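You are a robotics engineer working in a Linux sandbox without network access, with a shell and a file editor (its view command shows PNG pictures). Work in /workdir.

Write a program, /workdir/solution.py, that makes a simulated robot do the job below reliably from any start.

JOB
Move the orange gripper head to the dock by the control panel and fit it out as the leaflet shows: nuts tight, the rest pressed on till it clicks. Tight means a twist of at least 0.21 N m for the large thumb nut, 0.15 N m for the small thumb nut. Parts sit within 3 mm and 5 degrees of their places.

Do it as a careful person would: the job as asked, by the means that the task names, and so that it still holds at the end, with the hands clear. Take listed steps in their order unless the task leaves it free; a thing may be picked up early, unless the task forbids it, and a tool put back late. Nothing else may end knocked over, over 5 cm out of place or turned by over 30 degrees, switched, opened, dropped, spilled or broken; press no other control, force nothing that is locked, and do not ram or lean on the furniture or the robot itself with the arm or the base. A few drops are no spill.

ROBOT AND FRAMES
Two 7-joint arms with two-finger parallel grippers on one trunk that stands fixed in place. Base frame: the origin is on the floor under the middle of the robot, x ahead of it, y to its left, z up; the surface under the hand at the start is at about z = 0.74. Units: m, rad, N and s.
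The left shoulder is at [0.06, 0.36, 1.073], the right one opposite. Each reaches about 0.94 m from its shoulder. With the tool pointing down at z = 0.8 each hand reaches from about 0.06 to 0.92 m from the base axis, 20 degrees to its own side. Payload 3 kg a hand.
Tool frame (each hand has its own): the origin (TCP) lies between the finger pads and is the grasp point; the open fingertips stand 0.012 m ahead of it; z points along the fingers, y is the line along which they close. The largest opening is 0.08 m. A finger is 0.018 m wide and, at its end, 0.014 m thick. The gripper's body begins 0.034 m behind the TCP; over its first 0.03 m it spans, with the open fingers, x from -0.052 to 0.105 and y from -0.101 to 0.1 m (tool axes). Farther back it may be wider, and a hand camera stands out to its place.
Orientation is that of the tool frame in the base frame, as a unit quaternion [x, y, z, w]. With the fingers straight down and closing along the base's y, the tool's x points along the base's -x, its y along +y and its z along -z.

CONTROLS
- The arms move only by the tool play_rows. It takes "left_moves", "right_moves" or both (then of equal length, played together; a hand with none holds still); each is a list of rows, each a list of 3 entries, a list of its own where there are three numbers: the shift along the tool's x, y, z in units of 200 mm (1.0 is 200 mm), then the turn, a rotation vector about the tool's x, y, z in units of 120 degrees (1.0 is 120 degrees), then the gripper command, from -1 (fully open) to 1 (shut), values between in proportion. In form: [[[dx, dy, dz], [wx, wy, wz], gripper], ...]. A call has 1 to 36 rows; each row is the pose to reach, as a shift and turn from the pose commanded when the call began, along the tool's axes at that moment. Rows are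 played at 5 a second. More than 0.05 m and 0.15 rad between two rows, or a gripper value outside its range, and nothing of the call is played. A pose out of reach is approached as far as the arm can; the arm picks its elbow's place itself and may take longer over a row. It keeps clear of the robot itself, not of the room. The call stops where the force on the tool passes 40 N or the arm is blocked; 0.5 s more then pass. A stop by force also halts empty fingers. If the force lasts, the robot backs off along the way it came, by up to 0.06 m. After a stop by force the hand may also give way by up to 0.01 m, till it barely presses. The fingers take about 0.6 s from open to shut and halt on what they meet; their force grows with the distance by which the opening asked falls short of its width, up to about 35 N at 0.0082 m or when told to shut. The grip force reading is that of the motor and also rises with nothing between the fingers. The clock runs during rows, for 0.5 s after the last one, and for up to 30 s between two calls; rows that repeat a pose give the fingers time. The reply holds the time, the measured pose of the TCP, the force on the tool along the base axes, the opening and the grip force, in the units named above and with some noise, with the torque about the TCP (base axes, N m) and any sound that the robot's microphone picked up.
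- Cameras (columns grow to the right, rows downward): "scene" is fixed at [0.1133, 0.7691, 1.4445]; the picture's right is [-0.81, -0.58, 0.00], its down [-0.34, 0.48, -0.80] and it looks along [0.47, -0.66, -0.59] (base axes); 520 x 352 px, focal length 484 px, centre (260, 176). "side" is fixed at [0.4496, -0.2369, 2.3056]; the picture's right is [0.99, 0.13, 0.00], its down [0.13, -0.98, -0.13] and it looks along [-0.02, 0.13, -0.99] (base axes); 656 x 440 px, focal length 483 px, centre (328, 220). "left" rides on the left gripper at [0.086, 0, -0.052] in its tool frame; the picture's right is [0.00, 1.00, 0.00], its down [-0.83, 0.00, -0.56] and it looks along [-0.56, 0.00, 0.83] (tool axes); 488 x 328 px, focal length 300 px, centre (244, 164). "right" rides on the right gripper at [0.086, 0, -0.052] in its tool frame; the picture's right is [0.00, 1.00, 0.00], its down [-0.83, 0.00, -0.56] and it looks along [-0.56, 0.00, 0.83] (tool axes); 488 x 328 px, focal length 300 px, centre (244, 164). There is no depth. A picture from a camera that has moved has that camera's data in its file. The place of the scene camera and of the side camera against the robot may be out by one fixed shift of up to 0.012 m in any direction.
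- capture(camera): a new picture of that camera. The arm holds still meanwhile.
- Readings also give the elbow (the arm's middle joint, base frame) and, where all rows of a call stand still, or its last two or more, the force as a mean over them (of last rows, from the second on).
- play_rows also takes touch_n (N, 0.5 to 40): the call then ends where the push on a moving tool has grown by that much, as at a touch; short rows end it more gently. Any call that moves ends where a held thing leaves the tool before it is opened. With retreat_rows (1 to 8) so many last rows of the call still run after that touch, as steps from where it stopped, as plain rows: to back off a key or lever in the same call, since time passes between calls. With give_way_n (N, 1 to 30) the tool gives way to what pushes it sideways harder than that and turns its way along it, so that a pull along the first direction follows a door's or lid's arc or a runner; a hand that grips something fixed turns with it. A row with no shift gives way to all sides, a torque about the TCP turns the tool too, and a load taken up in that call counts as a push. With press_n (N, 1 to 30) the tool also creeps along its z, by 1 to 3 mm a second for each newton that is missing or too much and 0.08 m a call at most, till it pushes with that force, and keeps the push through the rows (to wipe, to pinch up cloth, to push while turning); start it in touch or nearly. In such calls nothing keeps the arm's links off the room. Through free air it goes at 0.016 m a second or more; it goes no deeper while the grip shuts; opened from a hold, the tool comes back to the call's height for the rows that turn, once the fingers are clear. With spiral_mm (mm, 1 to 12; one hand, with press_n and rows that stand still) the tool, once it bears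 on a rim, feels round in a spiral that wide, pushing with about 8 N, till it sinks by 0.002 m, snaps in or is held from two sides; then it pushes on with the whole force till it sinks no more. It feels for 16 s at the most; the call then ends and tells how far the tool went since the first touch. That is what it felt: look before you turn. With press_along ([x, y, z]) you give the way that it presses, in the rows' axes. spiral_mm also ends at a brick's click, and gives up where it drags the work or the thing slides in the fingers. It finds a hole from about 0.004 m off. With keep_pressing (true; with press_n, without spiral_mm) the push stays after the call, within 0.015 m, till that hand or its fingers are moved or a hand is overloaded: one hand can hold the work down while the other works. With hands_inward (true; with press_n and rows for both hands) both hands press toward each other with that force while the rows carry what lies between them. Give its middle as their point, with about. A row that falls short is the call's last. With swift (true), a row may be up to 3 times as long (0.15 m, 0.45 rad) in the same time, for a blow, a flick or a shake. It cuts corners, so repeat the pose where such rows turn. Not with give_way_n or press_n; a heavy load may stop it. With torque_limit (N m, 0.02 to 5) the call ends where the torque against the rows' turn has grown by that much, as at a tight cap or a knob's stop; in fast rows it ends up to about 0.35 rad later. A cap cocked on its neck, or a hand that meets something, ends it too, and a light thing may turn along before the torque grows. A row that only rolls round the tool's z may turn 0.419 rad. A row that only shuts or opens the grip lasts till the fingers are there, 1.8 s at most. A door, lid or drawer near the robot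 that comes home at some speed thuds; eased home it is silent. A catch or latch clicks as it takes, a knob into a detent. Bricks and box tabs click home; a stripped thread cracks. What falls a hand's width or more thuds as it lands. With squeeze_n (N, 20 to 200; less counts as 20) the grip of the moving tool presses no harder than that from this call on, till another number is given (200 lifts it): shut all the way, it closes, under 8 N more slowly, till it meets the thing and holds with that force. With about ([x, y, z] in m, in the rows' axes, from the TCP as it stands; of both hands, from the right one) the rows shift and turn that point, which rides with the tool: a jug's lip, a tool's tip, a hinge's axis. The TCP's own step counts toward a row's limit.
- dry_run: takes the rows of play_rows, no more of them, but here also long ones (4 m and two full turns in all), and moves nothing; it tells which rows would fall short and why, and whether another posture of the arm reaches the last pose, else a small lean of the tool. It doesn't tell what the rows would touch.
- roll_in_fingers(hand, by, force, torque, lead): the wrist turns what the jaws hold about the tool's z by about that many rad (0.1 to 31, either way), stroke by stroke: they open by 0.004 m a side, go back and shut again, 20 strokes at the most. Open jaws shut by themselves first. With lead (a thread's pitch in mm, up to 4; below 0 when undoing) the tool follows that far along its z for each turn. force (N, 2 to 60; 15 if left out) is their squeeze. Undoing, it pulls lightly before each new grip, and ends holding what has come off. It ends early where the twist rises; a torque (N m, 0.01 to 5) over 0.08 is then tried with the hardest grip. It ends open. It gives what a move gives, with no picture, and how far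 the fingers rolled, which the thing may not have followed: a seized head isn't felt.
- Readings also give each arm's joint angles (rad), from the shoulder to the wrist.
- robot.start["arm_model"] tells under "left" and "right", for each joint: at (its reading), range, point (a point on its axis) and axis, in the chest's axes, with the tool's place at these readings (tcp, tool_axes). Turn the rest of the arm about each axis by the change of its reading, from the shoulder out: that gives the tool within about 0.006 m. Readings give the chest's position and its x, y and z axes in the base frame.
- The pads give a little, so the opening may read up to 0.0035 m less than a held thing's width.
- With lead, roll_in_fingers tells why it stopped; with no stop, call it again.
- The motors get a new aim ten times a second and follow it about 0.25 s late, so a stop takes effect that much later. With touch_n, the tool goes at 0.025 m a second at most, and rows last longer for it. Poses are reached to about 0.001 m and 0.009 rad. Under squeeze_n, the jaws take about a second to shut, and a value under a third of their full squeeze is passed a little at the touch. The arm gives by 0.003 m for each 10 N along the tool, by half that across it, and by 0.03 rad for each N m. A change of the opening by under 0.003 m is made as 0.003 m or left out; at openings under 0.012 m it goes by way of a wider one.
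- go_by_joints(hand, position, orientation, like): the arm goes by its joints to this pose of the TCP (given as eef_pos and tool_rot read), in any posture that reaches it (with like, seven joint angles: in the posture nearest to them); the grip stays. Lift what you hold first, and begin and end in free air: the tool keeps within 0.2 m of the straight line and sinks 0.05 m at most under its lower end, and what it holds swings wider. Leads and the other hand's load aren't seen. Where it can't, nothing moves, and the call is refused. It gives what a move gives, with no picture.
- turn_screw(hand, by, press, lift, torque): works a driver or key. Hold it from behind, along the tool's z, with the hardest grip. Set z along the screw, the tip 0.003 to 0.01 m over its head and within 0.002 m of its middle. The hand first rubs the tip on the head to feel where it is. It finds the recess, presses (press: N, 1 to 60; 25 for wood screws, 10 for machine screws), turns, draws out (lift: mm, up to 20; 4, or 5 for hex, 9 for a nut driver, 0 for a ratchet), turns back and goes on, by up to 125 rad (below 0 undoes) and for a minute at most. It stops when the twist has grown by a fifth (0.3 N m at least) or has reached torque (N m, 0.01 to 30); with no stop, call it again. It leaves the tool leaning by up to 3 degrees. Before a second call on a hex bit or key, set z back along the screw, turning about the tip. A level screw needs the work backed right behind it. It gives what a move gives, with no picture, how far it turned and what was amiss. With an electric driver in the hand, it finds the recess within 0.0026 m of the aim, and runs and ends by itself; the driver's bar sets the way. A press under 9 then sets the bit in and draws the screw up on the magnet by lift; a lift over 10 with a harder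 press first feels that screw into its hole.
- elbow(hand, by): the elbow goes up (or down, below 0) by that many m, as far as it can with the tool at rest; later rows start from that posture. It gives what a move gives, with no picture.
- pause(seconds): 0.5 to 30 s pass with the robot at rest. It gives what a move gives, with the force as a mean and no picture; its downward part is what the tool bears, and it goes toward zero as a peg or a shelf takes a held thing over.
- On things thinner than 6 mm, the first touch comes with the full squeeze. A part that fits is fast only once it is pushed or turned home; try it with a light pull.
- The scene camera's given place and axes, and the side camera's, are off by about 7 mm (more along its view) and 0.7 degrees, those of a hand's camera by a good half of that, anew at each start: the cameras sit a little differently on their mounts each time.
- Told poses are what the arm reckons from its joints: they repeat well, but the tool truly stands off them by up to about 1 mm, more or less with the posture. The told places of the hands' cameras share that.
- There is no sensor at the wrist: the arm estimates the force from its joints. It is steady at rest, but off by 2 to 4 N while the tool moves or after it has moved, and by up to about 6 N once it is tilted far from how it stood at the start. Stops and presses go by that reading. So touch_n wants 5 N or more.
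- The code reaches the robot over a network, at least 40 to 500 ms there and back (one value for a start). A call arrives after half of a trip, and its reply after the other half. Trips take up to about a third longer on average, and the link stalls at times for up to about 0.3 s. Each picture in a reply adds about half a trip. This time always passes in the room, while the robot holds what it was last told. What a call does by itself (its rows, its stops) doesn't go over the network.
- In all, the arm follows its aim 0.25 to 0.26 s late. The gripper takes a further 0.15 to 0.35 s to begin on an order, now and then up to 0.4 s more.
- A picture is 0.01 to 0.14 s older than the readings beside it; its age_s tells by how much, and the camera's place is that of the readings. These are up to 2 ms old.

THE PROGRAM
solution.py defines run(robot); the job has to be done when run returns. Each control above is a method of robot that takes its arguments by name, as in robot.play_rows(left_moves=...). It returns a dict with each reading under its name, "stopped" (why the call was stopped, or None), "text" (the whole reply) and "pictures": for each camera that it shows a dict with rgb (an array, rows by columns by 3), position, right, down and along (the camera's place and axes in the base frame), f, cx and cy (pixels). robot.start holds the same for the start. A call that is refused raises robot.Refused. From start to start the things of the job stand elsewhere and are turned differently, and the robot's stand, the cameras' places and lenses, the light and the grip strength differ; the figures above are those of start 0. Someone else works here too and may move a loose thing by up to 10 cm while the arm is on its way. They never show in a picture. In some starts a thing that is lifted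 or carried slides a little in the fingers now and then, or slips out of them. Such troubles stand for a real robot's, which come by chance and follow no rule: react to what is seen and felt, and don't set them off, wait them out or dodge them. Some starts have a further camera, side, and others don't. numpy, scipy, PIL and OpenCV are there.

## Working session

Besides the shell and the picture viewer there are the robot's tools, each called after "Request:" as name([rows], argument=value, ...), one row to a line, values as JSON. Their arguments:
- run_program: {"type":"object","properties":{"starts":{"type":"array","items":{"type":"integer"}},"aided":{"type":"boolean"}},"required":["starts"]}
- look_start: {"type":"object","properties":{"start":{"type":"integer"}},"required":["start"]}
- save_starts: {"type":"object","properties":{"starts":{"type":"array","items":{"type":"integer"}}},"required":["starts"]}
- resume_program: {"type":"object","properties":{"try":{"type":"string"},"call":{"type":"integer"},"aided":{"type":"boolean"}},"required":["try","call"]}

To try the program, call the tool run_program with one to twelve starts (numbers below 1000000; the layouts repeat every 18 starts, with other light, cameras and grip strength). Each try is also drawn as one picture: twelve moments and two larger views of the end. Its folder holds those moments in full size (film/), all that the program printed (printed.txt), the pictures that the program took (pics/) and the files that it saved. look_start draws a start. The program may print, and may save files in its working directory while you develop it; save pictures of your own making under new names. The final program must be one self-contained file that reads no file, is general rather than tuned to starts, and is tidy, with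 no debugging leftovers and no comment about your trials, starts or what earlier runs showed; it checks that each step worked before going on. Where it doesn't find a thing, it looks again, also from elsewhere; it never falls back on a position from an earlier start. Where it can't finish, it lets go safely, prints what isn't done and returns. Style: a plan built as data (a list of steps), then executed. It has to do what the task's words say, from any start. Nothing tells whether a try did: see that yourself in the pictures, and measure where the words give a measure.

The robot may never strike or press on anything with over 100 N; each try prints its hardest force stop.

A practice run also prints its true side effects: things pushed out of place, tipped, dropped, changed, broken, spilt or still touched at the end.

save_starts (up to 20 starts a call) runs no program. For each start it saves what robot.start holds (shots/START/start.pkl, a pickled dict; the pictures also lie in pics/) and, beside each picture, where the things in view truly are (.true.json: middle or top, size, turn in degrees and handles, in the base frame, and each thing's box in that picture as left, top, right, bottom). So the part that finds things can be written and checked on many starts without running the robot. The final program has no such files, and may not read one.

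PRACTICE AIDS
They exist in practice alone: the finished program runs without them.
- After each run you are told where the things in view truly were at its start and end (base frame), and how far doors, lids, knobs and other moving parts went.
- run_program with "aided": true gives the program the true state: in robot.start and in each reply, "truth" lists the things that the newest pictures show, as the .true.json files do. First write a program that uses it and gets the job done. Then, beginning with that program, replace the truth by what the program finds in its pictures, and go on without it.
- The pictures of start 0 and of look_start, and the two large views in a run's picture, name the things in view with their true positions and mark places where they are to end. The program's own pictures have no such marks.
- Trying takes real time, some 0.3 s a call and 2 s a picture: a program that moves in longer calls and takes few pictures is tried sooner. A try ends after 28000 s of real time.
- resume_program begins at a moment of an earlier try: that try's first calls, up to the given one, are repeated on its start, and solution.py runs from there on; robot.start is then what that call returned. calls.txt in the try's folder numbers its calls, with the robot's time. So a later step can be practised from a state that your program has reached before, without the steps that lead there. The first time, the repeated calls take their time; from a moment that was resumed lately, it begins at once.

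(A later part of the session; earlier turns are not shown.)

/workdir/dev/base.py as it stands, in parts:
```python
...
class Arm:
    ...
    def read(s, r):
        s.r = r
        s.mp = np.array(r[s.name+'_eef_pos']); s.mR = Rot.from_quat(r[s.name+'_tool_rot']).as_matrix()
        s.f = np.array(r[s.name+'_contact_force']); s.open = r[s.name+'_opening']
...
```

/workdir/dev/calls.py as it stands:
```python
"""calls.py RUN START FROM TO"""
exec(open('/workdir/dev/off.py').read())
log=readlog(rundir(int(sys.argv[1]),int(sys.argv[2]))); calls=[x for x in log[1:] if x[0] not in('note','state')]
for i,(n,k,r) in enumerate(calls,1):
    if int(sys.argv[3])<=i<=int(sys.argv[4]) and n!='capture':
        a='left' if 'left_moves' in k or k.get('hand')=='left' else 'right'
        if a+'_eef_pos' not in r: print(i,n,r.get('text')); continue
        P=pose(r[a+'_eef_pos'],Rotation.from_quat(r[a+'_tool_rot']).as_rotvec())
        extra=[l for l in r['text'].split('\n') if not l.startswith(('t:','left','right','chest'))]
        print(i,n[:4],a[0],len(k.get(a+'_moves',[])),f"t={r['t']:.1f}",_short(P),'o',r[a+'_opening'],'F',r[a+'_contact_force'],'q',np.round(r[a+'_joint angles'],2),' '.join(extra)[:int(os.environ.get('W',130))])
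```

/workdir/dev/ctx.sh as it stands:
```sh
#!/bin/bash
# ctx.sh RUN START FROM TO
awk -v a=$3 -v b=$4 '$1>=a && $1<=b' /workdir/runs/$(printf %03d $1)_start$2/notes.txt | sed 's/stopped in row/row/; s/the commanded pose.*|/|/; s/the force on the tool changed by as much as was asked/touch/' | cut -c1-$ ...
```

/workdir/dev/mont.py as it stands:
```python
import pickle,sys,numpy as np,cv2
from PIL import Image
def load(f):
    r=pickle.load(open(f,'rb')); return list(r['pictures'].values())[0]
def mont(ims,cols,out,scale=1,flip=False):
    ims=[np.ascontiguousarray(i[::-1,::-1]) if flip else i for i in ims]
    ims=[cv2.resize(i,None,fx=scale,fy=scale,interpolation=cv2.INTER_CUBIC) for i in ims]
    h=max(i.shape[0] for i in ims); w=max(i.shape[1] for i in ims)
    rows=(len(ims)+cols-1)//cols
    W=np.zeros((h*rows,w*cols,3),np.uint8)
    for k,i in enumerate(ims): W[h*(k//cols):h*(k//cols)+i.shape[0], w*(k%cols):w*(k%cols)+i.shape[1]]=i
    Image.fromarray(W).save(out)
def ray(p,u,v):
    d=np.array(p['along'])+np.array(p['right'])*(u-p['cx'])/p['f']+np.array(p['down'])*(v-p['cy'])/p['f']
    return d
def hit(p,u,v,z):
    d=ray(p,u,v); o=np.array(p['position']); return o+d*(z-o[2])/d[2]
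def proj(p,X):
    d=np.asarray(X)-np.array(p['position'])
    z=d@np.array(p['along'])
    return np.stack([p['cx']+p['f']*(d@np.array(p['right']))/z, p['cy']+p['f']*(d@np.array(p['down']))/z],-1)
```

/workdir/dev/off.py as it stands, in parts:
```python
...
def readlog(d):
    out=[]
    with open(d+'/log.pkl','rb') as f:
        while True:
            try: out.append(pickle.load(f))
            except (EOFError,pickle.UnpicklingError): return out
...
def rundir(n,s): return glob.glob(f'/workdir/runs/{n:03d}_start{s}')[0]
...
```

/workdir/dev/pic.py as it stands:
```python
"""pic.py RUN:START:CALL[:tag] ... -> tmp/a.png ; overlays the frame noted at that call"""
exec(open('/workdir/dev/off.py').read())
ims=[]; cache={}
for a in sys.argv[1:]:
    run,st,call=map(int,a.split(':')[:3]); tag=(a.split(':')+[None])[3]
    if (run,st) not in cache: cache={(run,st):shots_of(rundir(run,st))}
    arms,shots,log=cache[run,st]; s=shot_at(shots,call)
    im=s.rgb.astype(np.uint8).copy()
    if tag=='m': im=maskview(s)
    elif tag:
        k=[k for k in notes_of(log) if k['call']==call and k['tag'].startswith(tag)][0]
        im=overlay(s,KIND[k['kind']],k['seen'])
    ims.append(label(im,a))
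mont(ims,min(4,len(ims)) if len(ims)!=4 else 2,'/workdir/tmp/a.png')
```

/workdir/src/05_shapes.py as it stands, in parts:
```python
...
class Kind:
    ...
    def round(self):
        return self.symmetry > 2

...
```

Request:
run_program(starts=[80,81,82,83], aided=true)

```text
start 80: the program ran to its end; ended at 1412 s after 656 calls; force stops 0; side effects: none; picture: runs/018_start80/film.png
truly, at the start (base frame, m): orange gripper head middle [0.587, 0.362, 0.795], turned 61.0 degrees; gripper finger middle [0.722, -0.352, 0.754], turned -124.0 degrees; gripper finger middle [0.753, -0.135, 0.754], turned -157.0 degrees; large thumb nut middle [0.489, -0.008, 0.75], turned -15.0 degrees; large thumb nut middle [0.489, -0.1, 0.75], turned 17.0 degrees; small thumb nut middle [0.559, -0.106, 0.749], turned -92.0 degrees; small thumb nut middle [0.483, -0.173, 0.749], turned 81.0 degrees; yellow part pusher middle [0.503, 0.188, 0.76], turned -52.0 degrees; black finger tip middle [0.736, -0.273, 0.757], turned -54.0 degrees; black finger tip middle [0.574, -0.2, 0.757], turned 164.0 degrees; black finger tip middle [0.681, -0.091, 0.757], turned 51.0 degrees; black finger tip middle [0.505, -0.229, 0.757], turned -27.0 degrees; blue air coupling middle [0.441, -0.217, 0.757], turned 93.0 degrees; blue air coupling middle [0.642, -0.135, 0.757], turned -118.0 degrees; leaflet middle [0.898, 0.335, 0.873], turned -101.0 degrees
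truly, at the end (base frame, m): orange gripper head middle [0.63, 0.04, 0.803], turned 90.0 degrees; gripper finger middle [0.63, -0.004, 0.835], turned -90.0 degrees; gripper finger middle [0.63, 0.083, 0.835], turned 90.0 degrees; large thumb nut middle [0.698, 0.04, 0.778], turned 149.0 degrees; large thumb nut middle [0.562, 0.04, 0.778], turned 74.0 degrees; small thumb nut middle [0.63, 0.098, 0.844], turned 98.0 degrees; small thumb nut middle [0.629, -0.018, 0.844], turned 69.0 degrees; yellow part pusher middle [0.63, 0.04, 0.835], turned -82.0 degrees; black finger tip middle [0.6, 0.066, 0.852], turned -102.0 degrees; black finger tip middle [0.6, 0.013, 0.852], turned 104.0 degrees; black finger tip middle [0.66, 0.066, 0.852], turned -9.0 degrees; black finger tip middle [0.66, 0.013, 0.852], turned 63.0 degrees; blue air coupling middle [0.63, 0.133, 0.807], turned 108.0 degrees; blue air coupling middle [0.629, -0.053, 0.807], turned -87.0 degrees
292 t=667 trouble the hand was stopped on its way
371 t=807 trouble the hand was stopped on its way
656 t=1412 end

start 81: the program ran to its end; ended at 1290 s after 566 calls; force stops 0; side effects: none; picture: runs/018_start81/film.png
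truly, at the start (base frame, m): orange gripper head middle [0.437, 0.403, 0.791], turned 143.0 degrees; gripper finger middle [0.577, -0.179, 0.754], turned 177.0 degrees; gripper finger middle [0.431, -0.294, 0.754], turned 103.0 degrees; large thumb nut middle [0.316, -0.041, 0.75], turned 123.0 degrees; large thumb nut middle [0.329, -0.205, 0.75], turned -53.0 degrees; small thumb nut middle [0.374, -0.101, 0.749], turned -83.0 degrees; small thumb nut middle [0.457, -0.217, 0.749], turned 102.0 degrees; yellow part pusher middle [0.399, -0.187, 0.76], turned 136.0 degrees; black finger tip middle [0.615, -0.487, 0.757], turned -155.0 degrees; black finger tip middle [0.592, -0.437, 0.757], turned 154.0 degrees; black finger tip middle [0.276, -0.291, 0.757], turned 171.0 degrees; black finger tip middle [0.43, -0.401, 0.757], turned 46.0 degrees; blue air coupling middle [0.558, -0.3, 0.757], turned 161.0 degrees; blue air coupling middle [0.469, -0.163, 0.757], turned -58.0 degrees; leaflet middle [0.793, 0.363, 0.873], turned -90.0 degrees
truly, at the end (base frame, m): orange gripper head middle [0.481, -0.01, 0.803], turned 90.0 degrees; gripper finger middle [0.481, -0.054, 0.835], turned -90.0 degrees; gripper finger middle [0.481, 0.034, 0.835], turned 91.0 degrees; large thumb nut middle [0.412, -0.01, 0.778], turned -157.0 degrees; large thumb nut middle [0.548, -0.01, 0.778], turned -125.0 degrees; small thumb nut middle [0.481, -0.068, 0.844], turned -50.0 degrees; small thumb nut middle [0.481, 0.048, 0.844], turned 50.0 degrees; yellow part pusher middle [0.481, -0.01, 0.835], turned 149.0 degrees; black finger tip middle [0.451, 0.017, 0.852], turned -50.0 degrees; black finger tip middle [0.451, -0.037, 0.852], turned 139.0 degrees; black finger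 tip middle [0.511, -0.037, 0.852], turned -115.0 degrees; black finger tip middle [0.511, 0.018, 0.852], turned 47.0 degrees; blue air coupling middle [0.481, -0.103, 0.807], turned -154.0 degrees; blue air coupling middle [0.481, 0.083, 0.807], turned -14.0 degrees
566 t=1290 end

start 82: the program ran to its end; ended at 1301 s after 573 calls; force stops 0; side effects: none; picture: runs/018_start82/film.png
truly, at the start (base frame, m): orange gripper head middle [0.482, 0.273, 0.795], turned 41.0 degrees; gripper finger middle [0.377, -0.187, 0.754], turned -158.0 degrees; gripper finger middle [0.497, -0.44, 0.754], turned 69.0 degrees; large thumb nut middle [0.458, -0.226, 0.75], turned 122.0 degrees; large thumb nut middle [0.36, -0.277, 0.75], turned -174.0 degrees; small thumb nut middle [0.516, -0.231, 0.749], turned -27.0 degrees; small thumb nut middle [0.509, -0.296, 0.749], turned 84.0 degrees; yellow part pusher middle [0.477, 0.105, 0.76], turned 33.0 degrees; black finger tip middle [0.665, -0.052, 0.757], turned -94.0 degrees; black finger tip middle [0.647, -0.333, 0.757], turned 164.0 degrees; black finger tip middle [0.382, -0.326, 0.757], turned 118.0 degrees; black finger tip middle [0.638, -0.39, 0.757], turned 92.0 degrees; blue air coupling middle [0.399, -0.386, 0.757], turned 37.0 degrees; blue air coupling middle [0.587, -0.369, 0.757], turned -79.0 degrees
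truly, at the end (base frame, m): orange gripper head middle [0.531, -0.01, 0.803], turned 90.0 degrees; gripper finger middle [0.53, -0.054, 0.835], turned -90.0 degrees; gripper finger middle [0.53, 0.033, 0.835], turned 90.0 degrees; large thumb nut middle [0.598, -0.01, 0.778], turned -113.0 degrees; large thumb nut middle [0.462, -0.01, 0.778], turned 82.0 degrees; small thumb nut middle [0.531, 0.048, 0.844], turned -24.0 degrees; small thumb nut middle [0.53, -0.068, 0.844], turned 85.0 degrees; yellow part pusher middle [0.531, -0.01, 0.835], turned -13.0 degrees; black finger tip middle [0.5, -0.037, 0.852], turned -50.0 degrees; black finger tip middle [0.56, -0.037, 0.852], turned -106.0 degrees; black finger tip middle [0.5, 0.016, 0.852], turned -167.0 degrees; black finger tip middle [0.56, 0.017, 0.852], turned 107.0 degrees; blue air coupling middle [0.531, 0.083, 0.807], turned 79.0 degrees; blue air coupling middle [0.53, -0.103, 0.807], turned -40.0 degrees
573 t=1301 end

start 83: the program ran to its end; ended at 1686 s after 695 calls; force stops 0; side effects: none; picture: runs/018_start83/film.png
truly, at the start (base frame, m): orange gripper head middle [0.615, 0.481, 0.793], turned -13.0 degrees; gripper finger middle [0.602, -0.057, 0.754], turned -55.0 degrees; gripper finger middle [0.433, 0.033, 0.754], turned 9.0 degrees; large thumb nut middle [0.495, -0.032, 0.75], turned -5.0 degrees; large thumb nut middle [0.481, -0.098, 0.75], turned -163.0 degrees; small thumb nut middle [0.53, -0.08, 0.749], turned -90.0 degrees; small thumb nut middle [0.495, -0.198, 0.749], turned -133.0 degrees; yellow part pusher middle [0.47, 0.18, 0.76], turned -32.0 degrees; black finger tip middle [0.351, 0.084, 0.757], turned -109.0 degrees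; black finger tip middle [0.714, -0.244, 0.757], turned 138.0 degrees; black finger tip middle [0.384, -0.04, 0.757], turned -90.0 degrees; black finger tip middle [0.595, -0.339, 0.757], turned 118.0 degrees; blue air coupling middle [0.605, -0.157, 0.757], turned 158.0 degrees; blue air coupling middle [0.554, -0.255, 0.757], turned -84.0 degrees; leaflet middle [0.865, 0.448, 0.873], turned -90.0 degrees
truly, at the end (base frame, m): orange gripper head middle [0.58, 0.09, 0.803], turned -91.0 degrees; gripper finger middle [0.581, 0.135, 0.835], turned 90.0 degrees; gripper finger middle [0.58, 0.047, 0.835], turned -91.0 degrees; large thumb nut middle [0.512, 0.09, 0.778], turned -74.0 degrees; large thumb nut middle [0.648, 0.09, 0.778], turned 36.0 degrees; small thumb nut middle [0.58, 0.032, 0.844], turned -101.0 degrees; small thumb nut middle [0.581, 0.148, 0.844], turned -176.0 degrees; yellow part pusher middle [0.58, 0.09, 0.835], turned -93.0 degrees; black finger tip middle [0.611, 0.063, 0.852], turned -64.0 degrees; black finger tip middle [0.551, 0.118, 0.852], turned -131.0 degrees; black finger tip middle [0.551, 0.064, 0.852], turned -135.0 degrees; black finger tip middle [0.611, 0.118, 0.852], turned -102.0 degrees; blue air coupling middle [0.581, 0.183, 0.807], turned 160.0 degrees; blue air coupling middle [0.579, -0.003, 0.807], turned -47.0 degrees
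76 t=148 trouble the large thumb nut is not between the fingers
557 t=1401 trouble the hand cannot get there
597 t=1487 trouble the hand cannot get there
632 t=1554 trouble the hand cannot get there
695 t=1686 end
```

```bash
cd /workdir; W=220 dev/ctx.sh 18 83 60 100; echo ...; W=220 dev/ctx.sh 18 83 540 660
```

```text
61 t=116 in hand: kind=orange gripper head change=[-0.0007, 0.0001, -0.0003] share=0.859 held=[0.2 0.1 49.8 y-179.9 t0.2] seen=[579.9 89.4 787.7 y90.6 t0.8]
    66 play_rows: row 3 (left hand): touch; | 
66 t=123 lowered: kind=orange gripper head tool=[581.3 90.4 810.0 y-89.8 t0.5] at=[581.2 90.8 831.3 y-89.7 t0.6] seat=[580.6 90.7 759.9 y90.2 t0.0]
    67 play_rows: row 2 (left hand): it sank and bears again, or is held from two sides; | 
67 t=133 pressed: z=0.760 at=[579.8 91.8 759.7 y88.8 t1.0] heard=
70 t=136 seated: kind=orange gripper head was=[580.6 90.7 759.9 y90.2 t0.0] seen=[580.8 91.5 759.8 y89.6 t0.2] share=0.934
70 t=136 move: kind=large thumb nut arm=left cost=0.541 at=[481.8 -100.1 740.0 y0.0 t0.0] to=[512.8 91.9 767.9 y89.6 t0.0]
72 t=139 hover: kind=large thumb nut was=[481.8 -100.1 740.0 y0.0 t0.0] seen=(([480.8 -97.9 740.0 y0.0 t0.0] 0.953))
75 t=146 close: kind=large thumb nut was=[480.8 -97.9 740.0 y0.0 t0.0] seen=[480.8 -97.9 740.0 y0.0 t0.0] share=0.000
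76 t=148 trouble: what=the large thumb nut is not between the fingers
76 t=148 move: kind=large thumb nut arm=right cost=0.617 at=[494.4 -33.3 740.0 y0.0 t0.0] to=[512.8 91.9 767.9 y89.6 t0.0]
79 t=156 hover: kind=large thumb nut was=[494.4 -33.3 740.0 y0.0 t0.0] seen=(([494.7 -31.2 740.0 y-0.0 t0.0] 0.959))
83 t=164 close: kind=large thumb nut was=[494.7 -31.2 740.0 y-0.0 t0.0] seen=[496.3 -29.2 740.0 y0.0 t0.0] share=0.793
88 t=171 gripped: kind=large thumb nut held=[0.8 -0.0 19.5 y45.0 t0.1] opening=0.029
90 t=175 in hand: kind=large thumb nut change=[-0.0004, 0.0006, -0.0007] share=0.934 held=[0.8 -0.0 19.5 y45.0 t0.1] seen=[511.9 92.4 787.3 y-45.4 t0.4]
90 t=175 base: kind=orange gripper head was=[580.8 91.5 759.9 y89.6 t0.0] seen=[580.2 91.1 759.9 y89.7 t0.0] share=0.562
    92 play_rows: row 5 (right hand): touch; | 
92 t=178 lowered: kind=large thumb nut tool=[513.5 90.9 788.2 y-0.3 t0.2] at=[514.8 90.0 795.6 y-0.5 t0.3] seat=[512.3 91.5 767.9 y89.7 t0.0]
92 t=178 sweep: low=-0.390 high=0.360
...
541 t=1374 seated: kind=black finger tip was=[551.0 64.3 835.1 y-90.4 t0.0] seen=[551.1 64.2 835.0 y-90.4 t0.1] share=0.963
541 t=1374 move: kind=black finger tip arm=right cost=0.612 at=[593.9 -341.2 740.0 y0.0 t0.0] to=[550.4 118.7 835.3 y90.3 t0.0]
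543 t=1378 hover: kind=black finger tip was=[593.9 -341.2 740.0 y0.0 t0.0] seen=(([593.9 -338.6 740.0 y0.0 t0.0] 0.895))
546 t=1384 close: kind=black finger tip was=[593.9 -338.6 740.0 y0.0 t0.0] seen=[595.6 -337.4 740.0 y-0.0 t0.0] share=0.866
551 t=1391 gripped: kind=black finger tip held=[0.1 0.0 26.8 y45.0 t0.1] opening=0.015
553 t=1396 in hand: kind=black finger tip change=[-0.0005, 0.0002, 0.0004] share=1.000 held=[0.1 0.0 26.8 y45.0 t0.1] seen=[553.5 79.2 893.2 y55.1 t0.6]
553 t=1396 base: kind=gripper finger was=[580.3 135.9 821.3 y90.3 t0.0] seen=[580.4 135.1 821.2 y90.4 t0.0] share=0.780
557 t=1401 trouble: what=the hand cannot get there
560 t=1406 in hand: kind=black finger tip change=[0.0, 0.0, 0.0] share=1.000 held=[-0.2 0.6 26.4 y45.0 t0.3] seen=[430.5 70.1 783.3 y15.0 t0.1]
    562 play_rows: row 9 (right hand): touch; | 
562 t=1411 put: kind=black finger tip tool=[430.3 69.6 766.4 y60.0 t0.4] at=[430.3 69.6 766.8 y60.1 t0.5] joints=[2.813, -1.424, -1.862, 2.007, -1.566, 1.248, 0.609]
564 t=1414 move: kind=black finger tip arm=left cost=0.548 at=[430.0 70.0 740.0 y-0.0 t0.0] to=[610.4 119.0 835.3 y90.3 t0.0]
567 t=1423 hover: kind=black finger tip was=[430.0 70.0 740.0 y-0.0 t0.0] seen=(([430.2 69.8 740.0 y-0.0 t0.0] 0.858))
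570 t=1430 close: kind=black finger tip was=[430.2 69.8 740.0 y-0.0 t0.0] seen=[428.8 67.8 740.0 y0.0 t0.0] share=1.000
572 t=1434 gripped: kind=black finger tip held=[-0.3 -0.0 27.0 y-119.9 t0.3] opening=0.015
574 t=1441 in hand: kind=black finger tip change=[0.0001, -0.0006, -0.0014] share=1.000 held=[-0.3 -0.0 27.0 y-119.9 t0.3] seen=[610.4 118.4 855.8 y120.1 t0.4]
574 t=1441 base: kind=gripper finger was=[580.3 135.9 821.3 y90.3 t0.0] seen=[580.8 134.7 821.4 y90.3 t0.0] share=0.926
    578 play_rows: row 5 (left hand): touch; | 
578 t=1446 lowered: kind=black finger tip tool=[610.6 118.4 863.8 y0.4 t0.3] at=[611.8 118.3 871.7 y0.6 t0.1] seat=[610.9 117.8 835.4 y90.3 t0.0]
    579 play_rows: row 2 (left hand): it sank and bears again, or is held from two sides; | snap
579 t=1457 pressed: z=0.835 at=[612.4 117.5 834.8 y120.2 t1.3] heard=snap
582 t=1460 seated: kind=black finger tip was=[610.9 117.8 835.4 y90.3 t0.0] seen=[611.3 117.5 835.2 y90.3 t0.1] share=0.981
582 t=1460 move: kind=black finger tip arm=right cost=0.658 at=[714.4 -242.2 740.0 y-0.0 t0.0] to=[550.4 118.7 835.3 y90.3 t0.0]
585 t=1467 hover: kind=black finger tip was=[714.4 -242.2 740.0 y-0.0 t0.0] seen=(([713.7 -243.4 740.0 y0.0 t0.0] 0.887))
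588 t=1473 close: kind=black finger tip was=[713.7 -243.4 740.0 y0.0 t0.0] seen=[715.7 -242.7 740.0 y-0.0 t0.0] share=0.937
591 t=1477 gripped: kind=black finger tip held=[-0.2 -0.0 26.9 y15.1 t0.2] opening=0.015
593 t=1483 in hand: kind=black finger tip change=[-0.0007, -0.0001, 0.0007] share=0.786 held=[-0.2 -0.0 26.9 y15.1 t0.2] seen=[569.8 73.0 903.7 y79.1 t0.2]
593 t=1483 base: kind=gripper finger was=[580.3 135.9 821.3 y90.3 t0.0] seen=[580.4 135.2 821.2 y90.4 t0.0] share=0.762
597 t=1487 trouble: what=the hand cannot get there
600 t=1492 in hand: kind=black finger tip change=[-0.0, -0.0, 0.0001] share=1.000 held=[-0.1 0.7 26.2 y15.1 t0.2] seen=[429.2 71.2 784.6 y45.4 t0.2]
    602 play_rows: row 7 (right hand): touch; | 
602 t=1496 put: kind=black finger tip tool=[430.5 69.6 766.1 y60.1 t0.3] at=[431.0 68.9 782.8 y59.9 t0.5] joints=[2.812, -1.358, -1.862, 2.023, -1.506, 1.216, 0.606]
614 t=1522 identify: kind=black finger tip spot=[0.4308, 0.0669, 0.7578] fits=(([431.2 66.7 740.0 y26.9 t0.0] 1.000 0.845) ([431.1 66.7 772.1 y-19.9 t0.6] -1.000 0.774) ([441.9 59.5 761.4 y144.7 t67.9] -0.376 0.378) ([44
614 t=1522 examined: kind=black finger tip near=[0.4305, 0.0694, 0.755] seen=[431.3 66.7 740.0 y21.3 t0.0] up=1.000 score=0.865
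614 t=1522 move: kind=black finger tip arm=right cost=0.660 at=[431.3 66.7 740.0 y21.3 t0.0] to=[550.4 118.7 835.3 y90.3 t0.0]
617 t=1532 hover: kind=black finger tip was=[431.3 66.7 740.0 y21.3 t0.0] seen=(([431.3 67.2 740.0 y-0.0 t0.0] 0.905))
621 t=1540 close: kind=black finger tip was=[431.3 67.2 740.0 y-0.0 t0.0] seen=[431.7 68.2 740.0 y0.0 t0.0] share=0.866
626 t=1546 gripped: kind=black finger tip held=[-0.0 0.1 26.8 y60.0 t0.3] opening=0.015
628 t=1550 in hand: kind=black finger tip change=[-0.0007, 0.0001, 0.0007] share=1.000 held=[-0.0 0.1 26.8 y60.0 t0.3] seen=[501.8 97.1 873.1 y26.4 t0.3]
628 t=1550 base: kind=gripper finger was=[580.3 135.9 821.3 y90.3 t0.0] seen=[581.2 135.2 821.4 y90.5 t0.0] share=0.848
632 t=1554 trouble: what=the hand cannot get there
635 t=1558 in hand: kind=black finger tip change=[-0.0, 0.0, -0.0001] share=1.000 held=[-0.1 0.8 26.1 y60.0 t0.4] seen=[429.7 91.3 785.3 y74.4 t0.1]
637 t=1563 put: kind=black finger tip tool=[430.7 90.3 766.2 y135.0 t0.5] at=[430.1 90.9 766.2 y135.4 t0.4] joints=[2.852, -1.497, -1.827, 1.951, -1.597, 1.3, -0.707]
639 t=1566 move: kind=black finger tip arm=left cost=0.653 at=[429.4 90.6 740.0 y-0.0 t0.0] to=[550.4 118.7 835.3 y90.3 t0.0]
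642 t=1574 hover: kind=black finger tip was=[429.4 90.6 740.0 y-0.0 t0.0] seen=(([430.2 89.7 740.0 y0.0 t0.0] 0.861))
645 t=1581 close: kind=black finger tip was=[430.2 89.7 740.0 y0.0 t0.0] seen=[431.5 88.4 740.0 y-0.0 t0.0] share=1.000
647 t=1584 gripped: kind=black finger tip held=[-0.0 -0.0 26.8 y-45.0 t0.1] opening=0.015
649 t=1588 in hand: kind=black finger tip change=[-0.0007, -0.0006, 0.0001] share=1.000 held=[-0.0 -0.0 26.8 y-45.0 t0.1] seen=[550.3 118.3 857.2 y-29.7 t0.5]
649 t=1588 base: kind=gripper finger was=[580.3 135.9 821.3 y90.3 t0.0] seen=[580.6 135.8 821.2 y89.9 t0.0] share=0.897
    652 play_rows: row 3 (left hand): touch; | 
652 t=1592 lowered: kind=black finger tip tool=[551.2 119.4 861.9 y-75.1 t0.3] at=[550.8 120.0 874.8 y-75.2 t0.1] seat=[550.5 118.8 835.2 y89.9 t0.0]
    653 play_rows: row 2 (left hand): it sank and bears again, or is held from two sides; | snap
653 t=1598 pressed: z=0.835 at=[550.5 115.9 834.2 y-29.9 t0.1] heard=snap
656 t=1601 seated: kind=black finger tip was=[550.5 118.8 835.2 y89.9 t0.0] seen=[550.5 117.8 834.9 y89.9 t0.1] share=0.909
656 t=1601 move: kind=blue air coupling arm=right cost=1.388 at=[552.5 -253.2 740.0 y-0.0 t0.0] to=[580.2 -1.5 789.9 y89.6 t0.0]
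659 t=1608 hover: kind=blue air coupling was=[552.5 -253.2 740.0 y-0.0 t0.0] seen=(([554.8 -253.5 740.0 y0.0 t0.0] 0.929))
```

```bash
cd /workdir; W=220 dev/ctx.sh 18 80 285 312; echo ...; W=220 dev/ctx.sh 18 80 362 390
```

```text
286 t=657 hover: kind=gripper finger was=[720.7 -352.1 740.0 y-124.3 t0.0] seen=(([720.8 -351.9 740.0 y-124.2 t0.0] 0.789))
289 t=663 close: kind=gripper finger was=[720.8 -351.9 740.0 y-124.2 t0.0] seen=[720.8 -351.3 740.0 y-124.3 t0.0] share=1.000
291 t=665 gripped: kind=gripper finger held=[-4.9 0.0 14.4 y179.9 t0.3] opening=0.022
    292 play_rows: row 6 (right hand): the held thing left the tool; | 
292 t=667 trouble: what=the hand was stopped on its way
301 t=682 identify: kind=gripper finger spot=[0.6734, -0.4058, 0.7531] fits=(([668.2 -412.6 752.8 y50.8 t0.3] -1.000 0.655) ([668.2 -412.6 740.0 y-129.1 t0.0] 1.000 0.777) ([668.2 -412.7 753.0 y51.0 t1.8] -1.000 0.628) (
301 t=682 examined: kind=gripper finger near=[0.7209, -0.3518, 0.755] seen=[668.1 -412.6 740.0 y-129.1 t0.0] up=1.000 score=0.785
310 t=707 identify: kind=gripper finger spot=[0.6733, -0.4045, 0.7533] fits=(([668.4 -411.6 740.0 y-129.2 t0.0] 1.000 0.771) ([668.4 -411.6 752.8 y50.9 t0.1] -1.000 0.633) ([668.4 -411.6 740.0 y-129.2 t0.0] 1.000 0.770) 
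310 t=707 examined: kind=gripper finger near=[0.6681, -0.4126, 0.754] seen=[668.4 -411.6 740.0 y-129.2 t0.0] up=1.000 score=0.772
310 t=707 move: kind=gripper finger arm=right cost=0.594 at=[668.4 -411.6 740.0 y-129.2 t0.0] to=[629.4 -3.1 820.5 y-90.2 t0.0]
312 t=715 hover: kind=gripper finger was=[668.4 -411.6 740.0 y-129.2 t0.0] seen=(([668.1 -412.3 740.0 y-129.7 t0.0] 0.792))
...
363 t=796 hover: kind=small thumb nut was=[482.3 -174.1 740.0 y0.0 t0.0] seen=(([483.0 -172.6 740.0 y-0.0 t0.0] 0.832))
366 t=802 close: kind=small thumb nut was=[483.0 -172.6 740.0 y-0.0 t0.0] seen=[482.9 -173.0 740.0 y-0.0 t0.0] share=0.794
370 t=806 gripped: kind=small thumb nut held=[0.1 0.0 19.3 y-90.0 t0.2] opening=0.020
    371 play_rows: row 4 (left hand): the held thing left the tool; | 
371 t=807 trouble: what=the hand was stopped on its way
381 t=825 identify: kind=small thumb nut spot=[0.4093, -0.1513, 0.7519] fits=(([408.2 -151.3 740.0 y136.0 t0.0] 1.000 0.797) ([398.1 -148.9 752.2 y-14.2 t85.6] -0.077 0.622) ([416.9 -153.3 746.1 y168.9 t72.8] 0.295 0.531
381 t=825 examined: kind=small thumb nut near=[0.4822, -0.1727, 0.755] seen=[408.1 -151.1 740.0 y124.1 t0.0] up=1.000 score=0.807
390 t=843 identify: kind=small thumb nut spot=[0.415, -0.1508, 0.7478] fits=(([400.3 -156.3 753.5 y28.3 t80.3] -0.169 0.675) ([402.3 -143.8 751.6 y-45.5 t82.5] -0.130 0.620) ([402.9 -159.0 750.6 y48.1 t89.2] -0.013 0.628
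390 t=843 examined: kind=small thumb nut near=[0.4081, -0.1511, 0.749] seen=[409.3 -151.5 740.0 y179.7 t0.0] up=1.000 score=0.793
390 t=843 move: kind=small thumb nut arm=left cost=0.337 at=[409.3 -151.5 740.0 y179.7 t0.0] to=[629.4 -17.1 834.5 y89.8 t0.0]
```

```bash
cd /workdir; cat > tmp/j1.py <<'E'
exec(open('/workdir/dev/off.py').read())
import matplotlib
E
python3 -c "import matplotlib; print(matplotlib.__version__)"; cat > tmp/j1.py <<'E'
exec(open('/workdir/dev/off.py').read())
run=int(sys.argv[1])
for st in map(int,sys.argv[2:]):
    log=readlog(rundir(run,st)); 
    if st==int(sys.argv[2]): print([j['range'] for j in log[0][2]['arm_model']['right']['joints']] if 'joints' in log[0][2]['arm_model']['right'] else log[0][2]['arm_model']['right'])
    i=0; last=None
    for n,k,r in log[1:]:
        if n not in('note','state'):
            i+=1
            if 'left_joint angles' in r: last=r
        elif n=='note' and k['tag'] in('lowered','unwind'):
            a=min(('left','right'),key=lambda a:last[a+'_eef_pos'][2])
            print(st,i,k['tag'],k.get('kind','')[:12],a,np.round(last[a+'_joint angles'],2),np.round(last[a+'_elbow'],2))
E
python3 tmp/j1.py 18 83 80 82
```

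```text
{'at': [0.03892, -0.07383, 0.03979, 2.18742, 0.00314, 1.02835, 0.0761], 'range': [[-2.86234, 2.86234], [-1.72788, 1.72788], [-2.86234, 2.86234], [0.10472, 3.03687], [-2.86234, 2.86234], [-0.57596, 3.12414], [-3.64774, 2.07694]], 'point': [[0.06, -0.36, 0.0], [0.06, -0.36, 0.0], [0.0367, -0.3609, 0.3151], [0.1187, -0.3544, 0.3212], [0.489, -0.3256, 0.1935], [0.489, -0.3256, 0.1935], [0.5767, -0.3189, 0.0864]], 'axis': [[0.0, 0.0, 1.0], [-0.039, 0.9992, 0.0], [-0.0737, -0.0029, 0.9973], [-0.0786, 0.9969, -0.0029], [0.8537, 0.0658, -0.5166], [-0.077, 0.997, -0.0003], [-0.0004, -0.0003, -1.0]], 'slides': [False, False, False, False, False, False, False], 'tcp': [0.5767, -0.3189, -0.0136], 'tool_axes': [[-1.0, -0.001, 0.0004], [-0.001, 1.0, -0.0003], [-0.0004, -0.0003, -1.0]]}
83 66 lowered orange gripp left [ 0.58  0.49 -0.1   2.08  0.06  0.59 -1.13] [0.25 0.25 1.31]
83 92 lowered large thumb  right [ 0.7   0.68  0.08  1.85 -0.09  0.61  0.84] [ 0.26 -0.19  1.27]
83 202 lowered large thumb  left [ 0.07  0.73  0.39  1.81 -0.43  0.68 -2.44] [0.33 0.31 1.26]
83 314 lowered gripper fing left [ 0.18  0.56  0.38  1.98 -0.34  0.65 -0.81] [0.28 0.29 1.3 ]
83 351 lowered gripper fing left [-0.49  0.59  0.89  2.13 -0.69  0.74 -0.73] [0.28 0.41 1.31]
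83 370 lowered small thumb  right [ 2.86 -1.07 -1.98  1.73 -1.09  1.14 -0.33] [ 0.36 -0.37  1.2 ]
83 432 lowered small thumb  left [-1.8  -0.62  2.18  2.13  0.76  0.77 -1.69] [0.18 0.16 1.3 ]
83 498 lowered yellow part  left [-1.7  -0.77  2.13  2.03  0.91  0.87 -1.67] [0.16 0.12 1.27]
83 515 lowered black finger left [-1.71 -0.88  2.07  1.86  0.92  1.01 -0.85] [0.17 0.1  1.24]
83 537 lowered black finger right [ 2.86 -1.19 -1.85  1.74 -1.22  1.24  0.56] [ 0.37 -0.37  1.17]
83 578 lowered black finger left [-1.69 -0.92  1.97  1.95  1.03  1.04 -0.19] [0.17 0.1  1.24]
83 652 lowered black finger left [ 0.28  0.3   0.18  2.24 -0.09  0.61 -0.79] [0.22 0.3  1.35]
83 671 lowered blue air cou right [ 2.69 -1.37 -1.79  1.8  -1.42  1.32 -0.27] [ 0.38 -0.43  1.12]
83 690 lowered blue air cou left [ 0.05  0.42  0.26  2.21 -0.21  0.53 -1.11] [0.26 0.33 1.33]
80 62 lowered orange gripp left [ 0.83  0.72 -0.35  1.79  0.35  0.7  -1.27] [0.26 0.18 1.26]
80 79 lowered large thumb  left [ 1.17  0.68 -0.59  2.01  0.61  0.64  0.17] [0.2  0.15 1.28]
80 189 lowered large thumb  left [ 0.16  0.92  0.39  1.46 -0.41  0.86 -2.46] [0.35 0.28 1.21]
80 325 lowered gripper fing right [ 0.29  0.7   0.3   1.72 -0.27  0.78 -0.86] [ 0.31 -0.26  1.26]
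80 358 lowered gripper fing left [ 0.13  0.61  0.33  1.89 -0.28  0.69 -0.94] [0.3  0.3  1.29]
80 407 lowered small thumb  left [ 0.38  0.68  0.24  1.67 -0.21  0.82 -0.61] [0.3  0.25 1.27]
80 469 lowered small thumb  left [ 0.2   0.53  0.24  1.92 -0.19  0.71 -0.76] [0.28 0.29 1.31]
80 532 lowered yellow part  left [ 0.23  0.6   0.31  1.81 -0.23  0.76 -0.92] [0.29 0.28 1.29]
80 554 lowered black finger right [-0.15  0.83  0.89  1.74 -0.78  0.96  1.05] [ 0.34 -0.34  1.25]
80 573 lowered black finger right [ 0.    0.88  0.83  1.6  -0.74  1.01  1.09] [ 0.34 -0.3   1.23]
80 590 lowered black finger right [-0.2   1.09  1.07  1.48 -0.99  1.17 -1.32] [ 0.37 -0.35  1.18]
80 611 lowered black finger right [ 0.05  1.03  0.84  1.33 -0.8   1.12  0.2 ] [ 0.36 -0.28  1.19]
80 630 lowered blue air cou left [ 0.04  0.58  0.35  1.96 -0.31  0.65 -1.  ] [0.3  0.32 1.29]
80 651 lowered blue air cou right [-0.37  1.01  1.03  1.76 -1.03  1.01 -0.51] [ 0.36 -0.4   1.2 ]
82 76 lowered orange gripp left [ 1.35  0.71 -0.69  1.99  0.71  0.69 -1.37] [0.17 0.12 1.27]
82 92 lowered large thumb  right [ 0.23  0.52  0.44  2.24 -0.5   0.47  1.08] [ 0.27 -0.28  1.31]
82 195 lowered large thumb  right [ 0.18  0.73  0.41  1.82 -0.44  0.67 -2.29] [ 0.32 -0.28  1.26]
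82 290 lowered gripper fing right [ 0.29  0.59  0.42  1.95 -0.39  0.68 -0.6 ] [ 0.28 -0.26  1.29]
82 307 lowered gripper fing left [ 1.48  0.8  -0.82  1.86  0.76  0.84 -1.3 ] [0.14 0.1  1.25]
82 325 lowered small thumb  right [ 0.32  0.55  0.42  1.93 -0.31  0.73 -0.65] [ 0.27 -0.26  1.3 ]
82 387 lowered small thumb  right [ 0.13  0.36  0.41  2.21 -0.26  0.61 -0.83] [ 0.24 -0.3   1.34]
82 454 lowered yellow part  left [ 1.44  0.65 -0.8   2.    0.7   0.77 -1.37] [0.15 0.13 1.29]
82 474 lowered black finger right [-0.13  0.55  0.73  2.03 -0.53  0.76 -1.44] [ 0.28 -0.33  1.31]
82 493 lowered black finger right [-0.06  0.53  0.79  2.09 -0.57  0.75 -1.27] [ 0.27 -0.31  1.32]
82 512 lowered black finger right [ 0.15  0.56  0.53  1.92 -0.4   0.77  0.12] [ 0.28 -0.29  1.3 ]
82 530 lowered black finger right [-0.03  0.38  0.65  2.22 -0.4   0.65 -0.39] [ 0.24 -0.31  1.34]
82 548 lowered blue air cou right [-0.1   0.46  0.56  2.25 -0.49  0.54 -0.73] [ 0.27 -0.34  1.32]
82 568 lowered blue air cou right [ 0.15  0.76  0.66  1.81 -0.64  0.79 -0.44] [ 0.31 -0.27  1.26]Traceback (most recent call last):
  File "<string>", line 1, in <module>
    import matplotlib; print(matplotlib.__version__)
    ^^^^^^^^^^^^^^^^^
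ModuleNotFoundError: No module named 'matplotlib'
```

```bash
cd /workdir; python3 dev/calls.py 18 83 195 203 | cut -c1-170; echo; python3 dev/calls.py 18 83 354 370 | cut -c1-170; echo; python3 dev/calls.py 18 83 412 432 | cut -c1-170; grep -h -A1 unwind runs/*/notes.txt | cut -c1-200 | head -20
```

```text
195 play l 1 t=480.3 [440.5 -35.8 758.4 y-44.9 t0.3] o 0.0461 F [0.0, 1.6, 0.7] q [ 0.65  0.59  0.14  2.17 -0.2   0.39  0.16] 
196 play l 1 t=482.2 [440.4 -35.9 758.5 y-44.9 t0.3] o 0.0296 F [0.2, 0.5, 1.7] q [ 0.65  0.59  0.14  2.17 -0.2   0.39  0.16] 
197 play l 33 t=489.8 [649.9 90.8 807.1 y179.4 t0.3] o 0.0296 F [0.2, -0.8, -0.1] q [ 0.06  0.72  0.4   1.8  -0.41  0.69 -2.47] 
199 play l 1 t=491.6 [647.6 90.6 801.5 y179.9 t0.2] o 0.0296 F [0.2, -1.5, 0.9] q [ 0.06  0.73  0.39  1.81 -0.42  0.68 -2.45] 
200 play l 1 t=492.7 [648.5 89.1 802.7 y179.7 t0.1] o 0.0296 F [-0.6, -1.2, -0.7] q [ 0.06  0.73  0.39  1.8  -0.42  0.69 -2.46] 
201 play l 1 t=493.8 [647.5 89.7 802.3 y179.7 t0.6] o 0.0296 F [2.0, -1.4, -0.7] q [ 0.07  0.73  0.39  1.81 -0.42  0.68 -2.45] 
202 play l 5 t=495.2 [647.3 90.1 798.6 y179.7 t0.6] o 0.0296 F [-0.4, -0.5, -0.3] q [ 0.07  0.73  0.39  1.81 -0.43  0.68 -2.44] stopped in row 3 (left hand): the force on
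203 play l 2 t=498.2 [646.1 90.6 793.9 y179.7 t0.7] o 0.0296 F [0.3, -0.6, 3.2] q [ 0.07  0.74  0.38  1.81 -0.43  0.67 -2.44] the left tool went since the first touch: [-

354 play l 4 t=889.9 [580.2 145.1 890.4 y-89.8 t0.5] o 0.0319 F [1.2, 0.0, -2.2] q [-0.52  0.51  0.93  2.14 -0.58  0.78 -0.79] 
356 play l 12 t=894.1 [359.1 498.6 1049.6 y0.2 t0.3] o 0.0319 F [2.2, -1.8, 0.1] q [-1.07 -0.81  0.59  2.73  0.46  1.17 -0.82] 
357 play r 13 t=897.6 [529.8 -79.4 847.9 y75.0 t0.4] o 0.0377 F [0.0, 1.0, 1.6] q [ 2.66 -0.69 -2.12  2.17 -0.86  0.78 -0.2 ] 
359 play r 1 t=899.3 [530.1 -78.7 848.7 y74.9 t0.3] o 0.0377 F [1.0, -0.7, 1.1] q [ 2.66 -0.68 -2.12  2.17 -0.87  0.78 -0.19] 
360 play r 18 t=903.7 [530.1 -78.9 759.0 y74.9 t0.3] o 0.0377 F [0.8, -0.4, 1.5] q [ 2.67 -1.   -2.16  2.08 -1.24  0.83 -0.01] 
362 play r 1 t=905.4 [530.0 -77.4 759.1 y74.9 t0.4] o 0.0377 F [-0.3, 1.2, 0.6] q [ 2.66 -1.   -2.16  2.08 -1.23  0.83 -0.01] 
363 play r 1 t=906.8 [529.7 -77.3 758.9 y74.9 t0.4] o 0.0197 F [-0.3, 1.1, 0.8] q [ 2.66 -1.   -2.16  2.08 -1.23  0.83 -0.01] 
364 play r 15 t=910.8 [580.1 33.6 874.7 y89.7 t0.5] o 0.0197 F [0.7, 0.6, 0.4] q [ 2.86 -1.04 -1.98  1.73 -1.05  1.14 -0.35] 
366 play r 1 t=912.6 [579.9 34.0 869.0 y89.8 t0.4] o 0.0197 F [1.0, 1.2, 0.6] q [ 2.86 -1.05 -1.98  1.73 -1.06  1.14 -0.35] 
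367 play r 1 t=913.6 [580.1 32.0 869.1 y89.4 t0.4] o 0.0197 F [1.4, -0.7, 1.4] q [ 2.85 -1.04 -1.98  1.74 -1.06  1.12 -0.34] 
368 play r 1 t=914.7 [580.8 32.9 868.5 y89.4 t0.5] o 0.0197 F [1.1, -0.7, 2.9] q [ 2.86 -1.06 -1.97  1.73 -1.08  1.16 -0.33] 
369 play r 1 t=915.9 [579.9 32.6 869.4 y89.7 t0.3] o 0.0197 F [1.1, -0.9, 1.0] q [ 2.85 -1.06 -1.97  1.74 -1.08  1.15 -0.34] 
370 play r 5 t=917.8 [580.0 34.5 860.6 y89.6 t0.3] o 0.0197 F [0.4, -0.3, 1.4] q [ 2.86 -1.07 -1.98  1.73 -1.09  1.14 -0.33] stopped in row 5 (right hand): the force on t

412 play r 1 t=1068.1 [579.0 33.3 854.3 y127.5 t0.3] o 0.0197 F [-1.2, -1.4, 2.3] q [ 2.81 -1.2  -1.88  1.72 -1.23  1.23 -0.95] 
413 play r 1 t=1069.2 [579.1 33.3 854.3 y125.2 t0.3] o 0.0197 F [-2.0, -2.3, 2.4] q [ 2.81 -1.2  -1.88  1.72 -1.23  1.23 -0.91] 
414 play r 1 t=1070.2 [579.3 33.4 854.2 y122.4 t0.3] o 0.0197 F [-1.1, -3.3, 1.5] q [ 2.81 -1.2  -1.88  1.73 -1.23  1.22 -0.86] 
415 play r 1 t=1071.3 [579.3 33.5 854.2 y120.0 t0.2] o 0.0197 F [-2.3, -4.3, 1.6] q [ 2.81 -1.2  -1.88  1.73 -1.22  1.22 -0.82] 
416 play r 1 t=1073.0 [579.4 33.5 854.3 y119.9 t0.2] o 0.0307 F [1.1, -0.4, 0.8] q [ 2.81 -1.19 -1.88  1.73 -1.22  1.22 -0.82] 
417 play r 3 t=1074.5 [579.3 34.3 914.4 y119.3 t0.3] o 0.0307 F [1.3, 0.3, 1.0] q [ 2.79 -1.13 -1.8   1.72 -1.15  1.3  -0.83] 
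419 play r 16 t=1079.3 [360.2 -500.6 1050.9 y0.1 t0.3] o 0.0307 F [-0.1, -0.8, 1.1] q [ 0.73 -1.25 -0.96  2.67 -0.89  1.54  0.34] 
420 play l 19 t=1084.8 [494.8 -197.6 847.5 y-90.0 t0.3] o 0.0368 F [-1.1, -1.0, 0.4] q [-1.63 -0.96  2.35  1.49  0.76  1.02 -1.05] 
422 play l 1 t=1087.3 [494.5 -199.9 847.9 y-90.2 t0.3] o 0.0368 F [-0.8, -2.0, 1.0] q [-1.63 -0.96  2.35  1.48  0.76  1.02 -1.05] 
423 play l 18 t=1091.8 [496.6 -198.3 759.1 y-90.0 t0.2] o 0.0368 F [-0.1, -0.9, 0.9] q [-1.7  -1.1   2.44  1.44  0.82  0.9  -1.07] 
425 play l 1 t=1093.4 [495.4 -200.2 759.3 y-90.0 t0.3] o 0.0368 F [0.3, -0.8, 0.6] q [-1.7  -1.11  2.44  1.43  0.82  0.9  -1.07] 
426 play l 1 t=1094.9 [495.4 -200.0 759.1 y-90.0 t0.2] o 0.0197 F [0.0, -1.1, 0.1] q [-1.7  -1.11  2.44  1.43  0.82  0.9  -1.07] 
427 play l 20 t=1099.9 [580.4 149.6 874.0 y-90.2 t0.4] o 0.0197 F [0.6, -0.9, 1.2] q [-1.78 -0.6   2.15  2.14  0.74  0.78 -1.68] 
429 play l 1 t=1101.7 [580.5 148.0 869.3 y-90.6 t0.2] o 0.0197 F [0.6, -0.9, 1.9] q [-1.79 -0.61  2.16  2.14  0.74  0.78 -1.69] 
430 play l 1 t=1102.8 [581.6 148.1 869.2 y-90.7 t0.5] o 0.0197 F [-0.3, -1.5, -0.7] q [-1.79 -0.62  2.16  2.13  0.74  0.78 -1.69] 
431 play l 1 t=1103.9 [581.3 147.9 868.9 y-90.2 t0.3] o 0.0197 F [-0.1, -1.8, 0.0] q [-1.79 -0.61  2.16  2.13  0.75  0.78 -1.68] 
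432 play l 4 t=1105.4 [581.5 147.7 863.8 y-90.2 t0.3] o 0.0197 F [-0.3, -1.7, 0.2] q [-1.8  -0.62  2.18  2.13  0.76  0.77 -1.69] stopped in row 3 (left hand): the force o
```

```bash
cd /workdir; W=200 dev/ctx.sh 18 83 40 60 | grep -v identify; W=200 dev/ctx.sh 18 83 170 197 | grep -v identify; cat > tmp/s1.py <<'E'
exec(open('/workdir/dev/off.py').read())
log=readlog(rundir(int(sys.argv[1]),int(sys.argv[2])))
for n,k,r in log:
    if n=='state' and k['call'] in map(int,sys.argv[3:]):
        print(k['call'],[(a[:9],(f[:3,3]*1000).round().astype(int).tolist(),round(float(s),2)) for a,f,s in r['loose']])
E
python3 tmp/s1.py 18 83 52 70 76; python3 dev/pic.py 18:83:72 18:83:75
```

```text
40 t=63 calibrated: arm=right mount=[3.2 -0.3 -4.5 y-0.3 t0.3] dock=[580.0 90.1 760.1 y0.1 t0.0] share=0.954
40 t=63 tones: arm=right tones=[0.029600000008940697, -0.08940000087022781, 4.85230016708374]
48 t=75 move: kind=orange gripper head arm=left cost=0.339 at=[613.8 477.7 751.4 y167.1 t6.4] to=[580.6 90.7 759.9 y90.2 t0.0]
51 t=99 hover: kind=orange gripper head was=[613.8 477.7 751.4 y167.1 t6.4] seen=(([613.8 476.6 750.8 y167.0 t6.7] 0.924))
54 t=105 close: kind=orange gripper head was=[613.8 476.6 750.8 y167.0 t6.7] seen=[613.9 476.4 751.0 y167.0 t6.7] share=0.879
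59 t=112 gripped: kind=orange gripper head held=[0.2 0.1 49.8 y-179.9 t0.2] opening=0.056
185 t=460 twists: idle=[-0.03, -0.07, -0.06, -0.03, 0.05, 0.08] readings=[0.37, 0.33, 0.26, 0.37, 0.32, 0.33, 0.19, 0.26, 0.17, 0.18, 0.21, 0.15]
188 t=463 seated: kind=large thumb nut was=[512.3 91.5 767.9 y89.7 t0.0] seen=[512.3 90.3 768.0 y89.7 t0.0] share=1.000
188 t=463 move: kind=large thumb nut arm=left cost=0.673 at=[437.9 -33.6 740.0 y-0.0 t0.0] to=[648.8 91.0 767.9 y89.6 t0.0]
191 t=472 hover: kind=large thumb nut was=[437.9 -33.6 740.0 y-0.0 t0.0] seen=(([439.6 -34.3 740.0 y-0.0 t0.0] 0.953))
194 t=479 close: kind=large thumb nut was=[439.6 -34.3 740.0 y-0.0 t0.0] seen=[440.5 -36.1 740.0 y0.0 t0.0] share=0.789
196 t=482 gripped: kind=large thumb nut held=[-0.3 -0.0 18.4 y-44.9 t0.3] opening=0.030
70 [('yellow pa', [470, 181, 740], 0.98), ('gripper f', [601, -57, 740], 0.96), ('gripper f', [433, 32, 740], 0.94), ('blue air ', [607, -160, 740], 0.94), ('large thu', [494, -33, 740], 0.94), ('blue air ', [555, -257, 740], 0.93), ('large thu', [482, -100, 740], 0.93), ('small thu', [531, -81, 740], 0.91), ('small thu', [495, -201, 740], 0.9), ('black fin', [382, -42, 740], 0.85), ('black fin', [594, -341, 740], 0.82), ('large thu', [455, 202, 740], 0.81), ('black fin', [713, -244, 740], 0.8), ('black fin', [349, 84, 740], 0.65)]
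76 [('yellow pa', [470, 181, 740], 0.98), ('gripper f', [601, -57, 740], 0.96), ('gripper f', [433, 32, 740], 0.94), ('blue air ', [607, -160, 740], 0.94), ('large thu', [494, -33, 740], 0.94), ('black fin', [382, -42, 740], 0.85), ('black fin', [594, -341, 740], 0.82), ('large thu', [455, 202, 740], 0.81), ('black fin', [713, -244, 740], 0.8), ('black fin', [349, 84, 740], 0.65), ('blue air ', [556, -257, 740], 0.92), ('small thu', [496, -198, 740], 0.86), ('small thu', [531, -79, 740], 0.8)]
```

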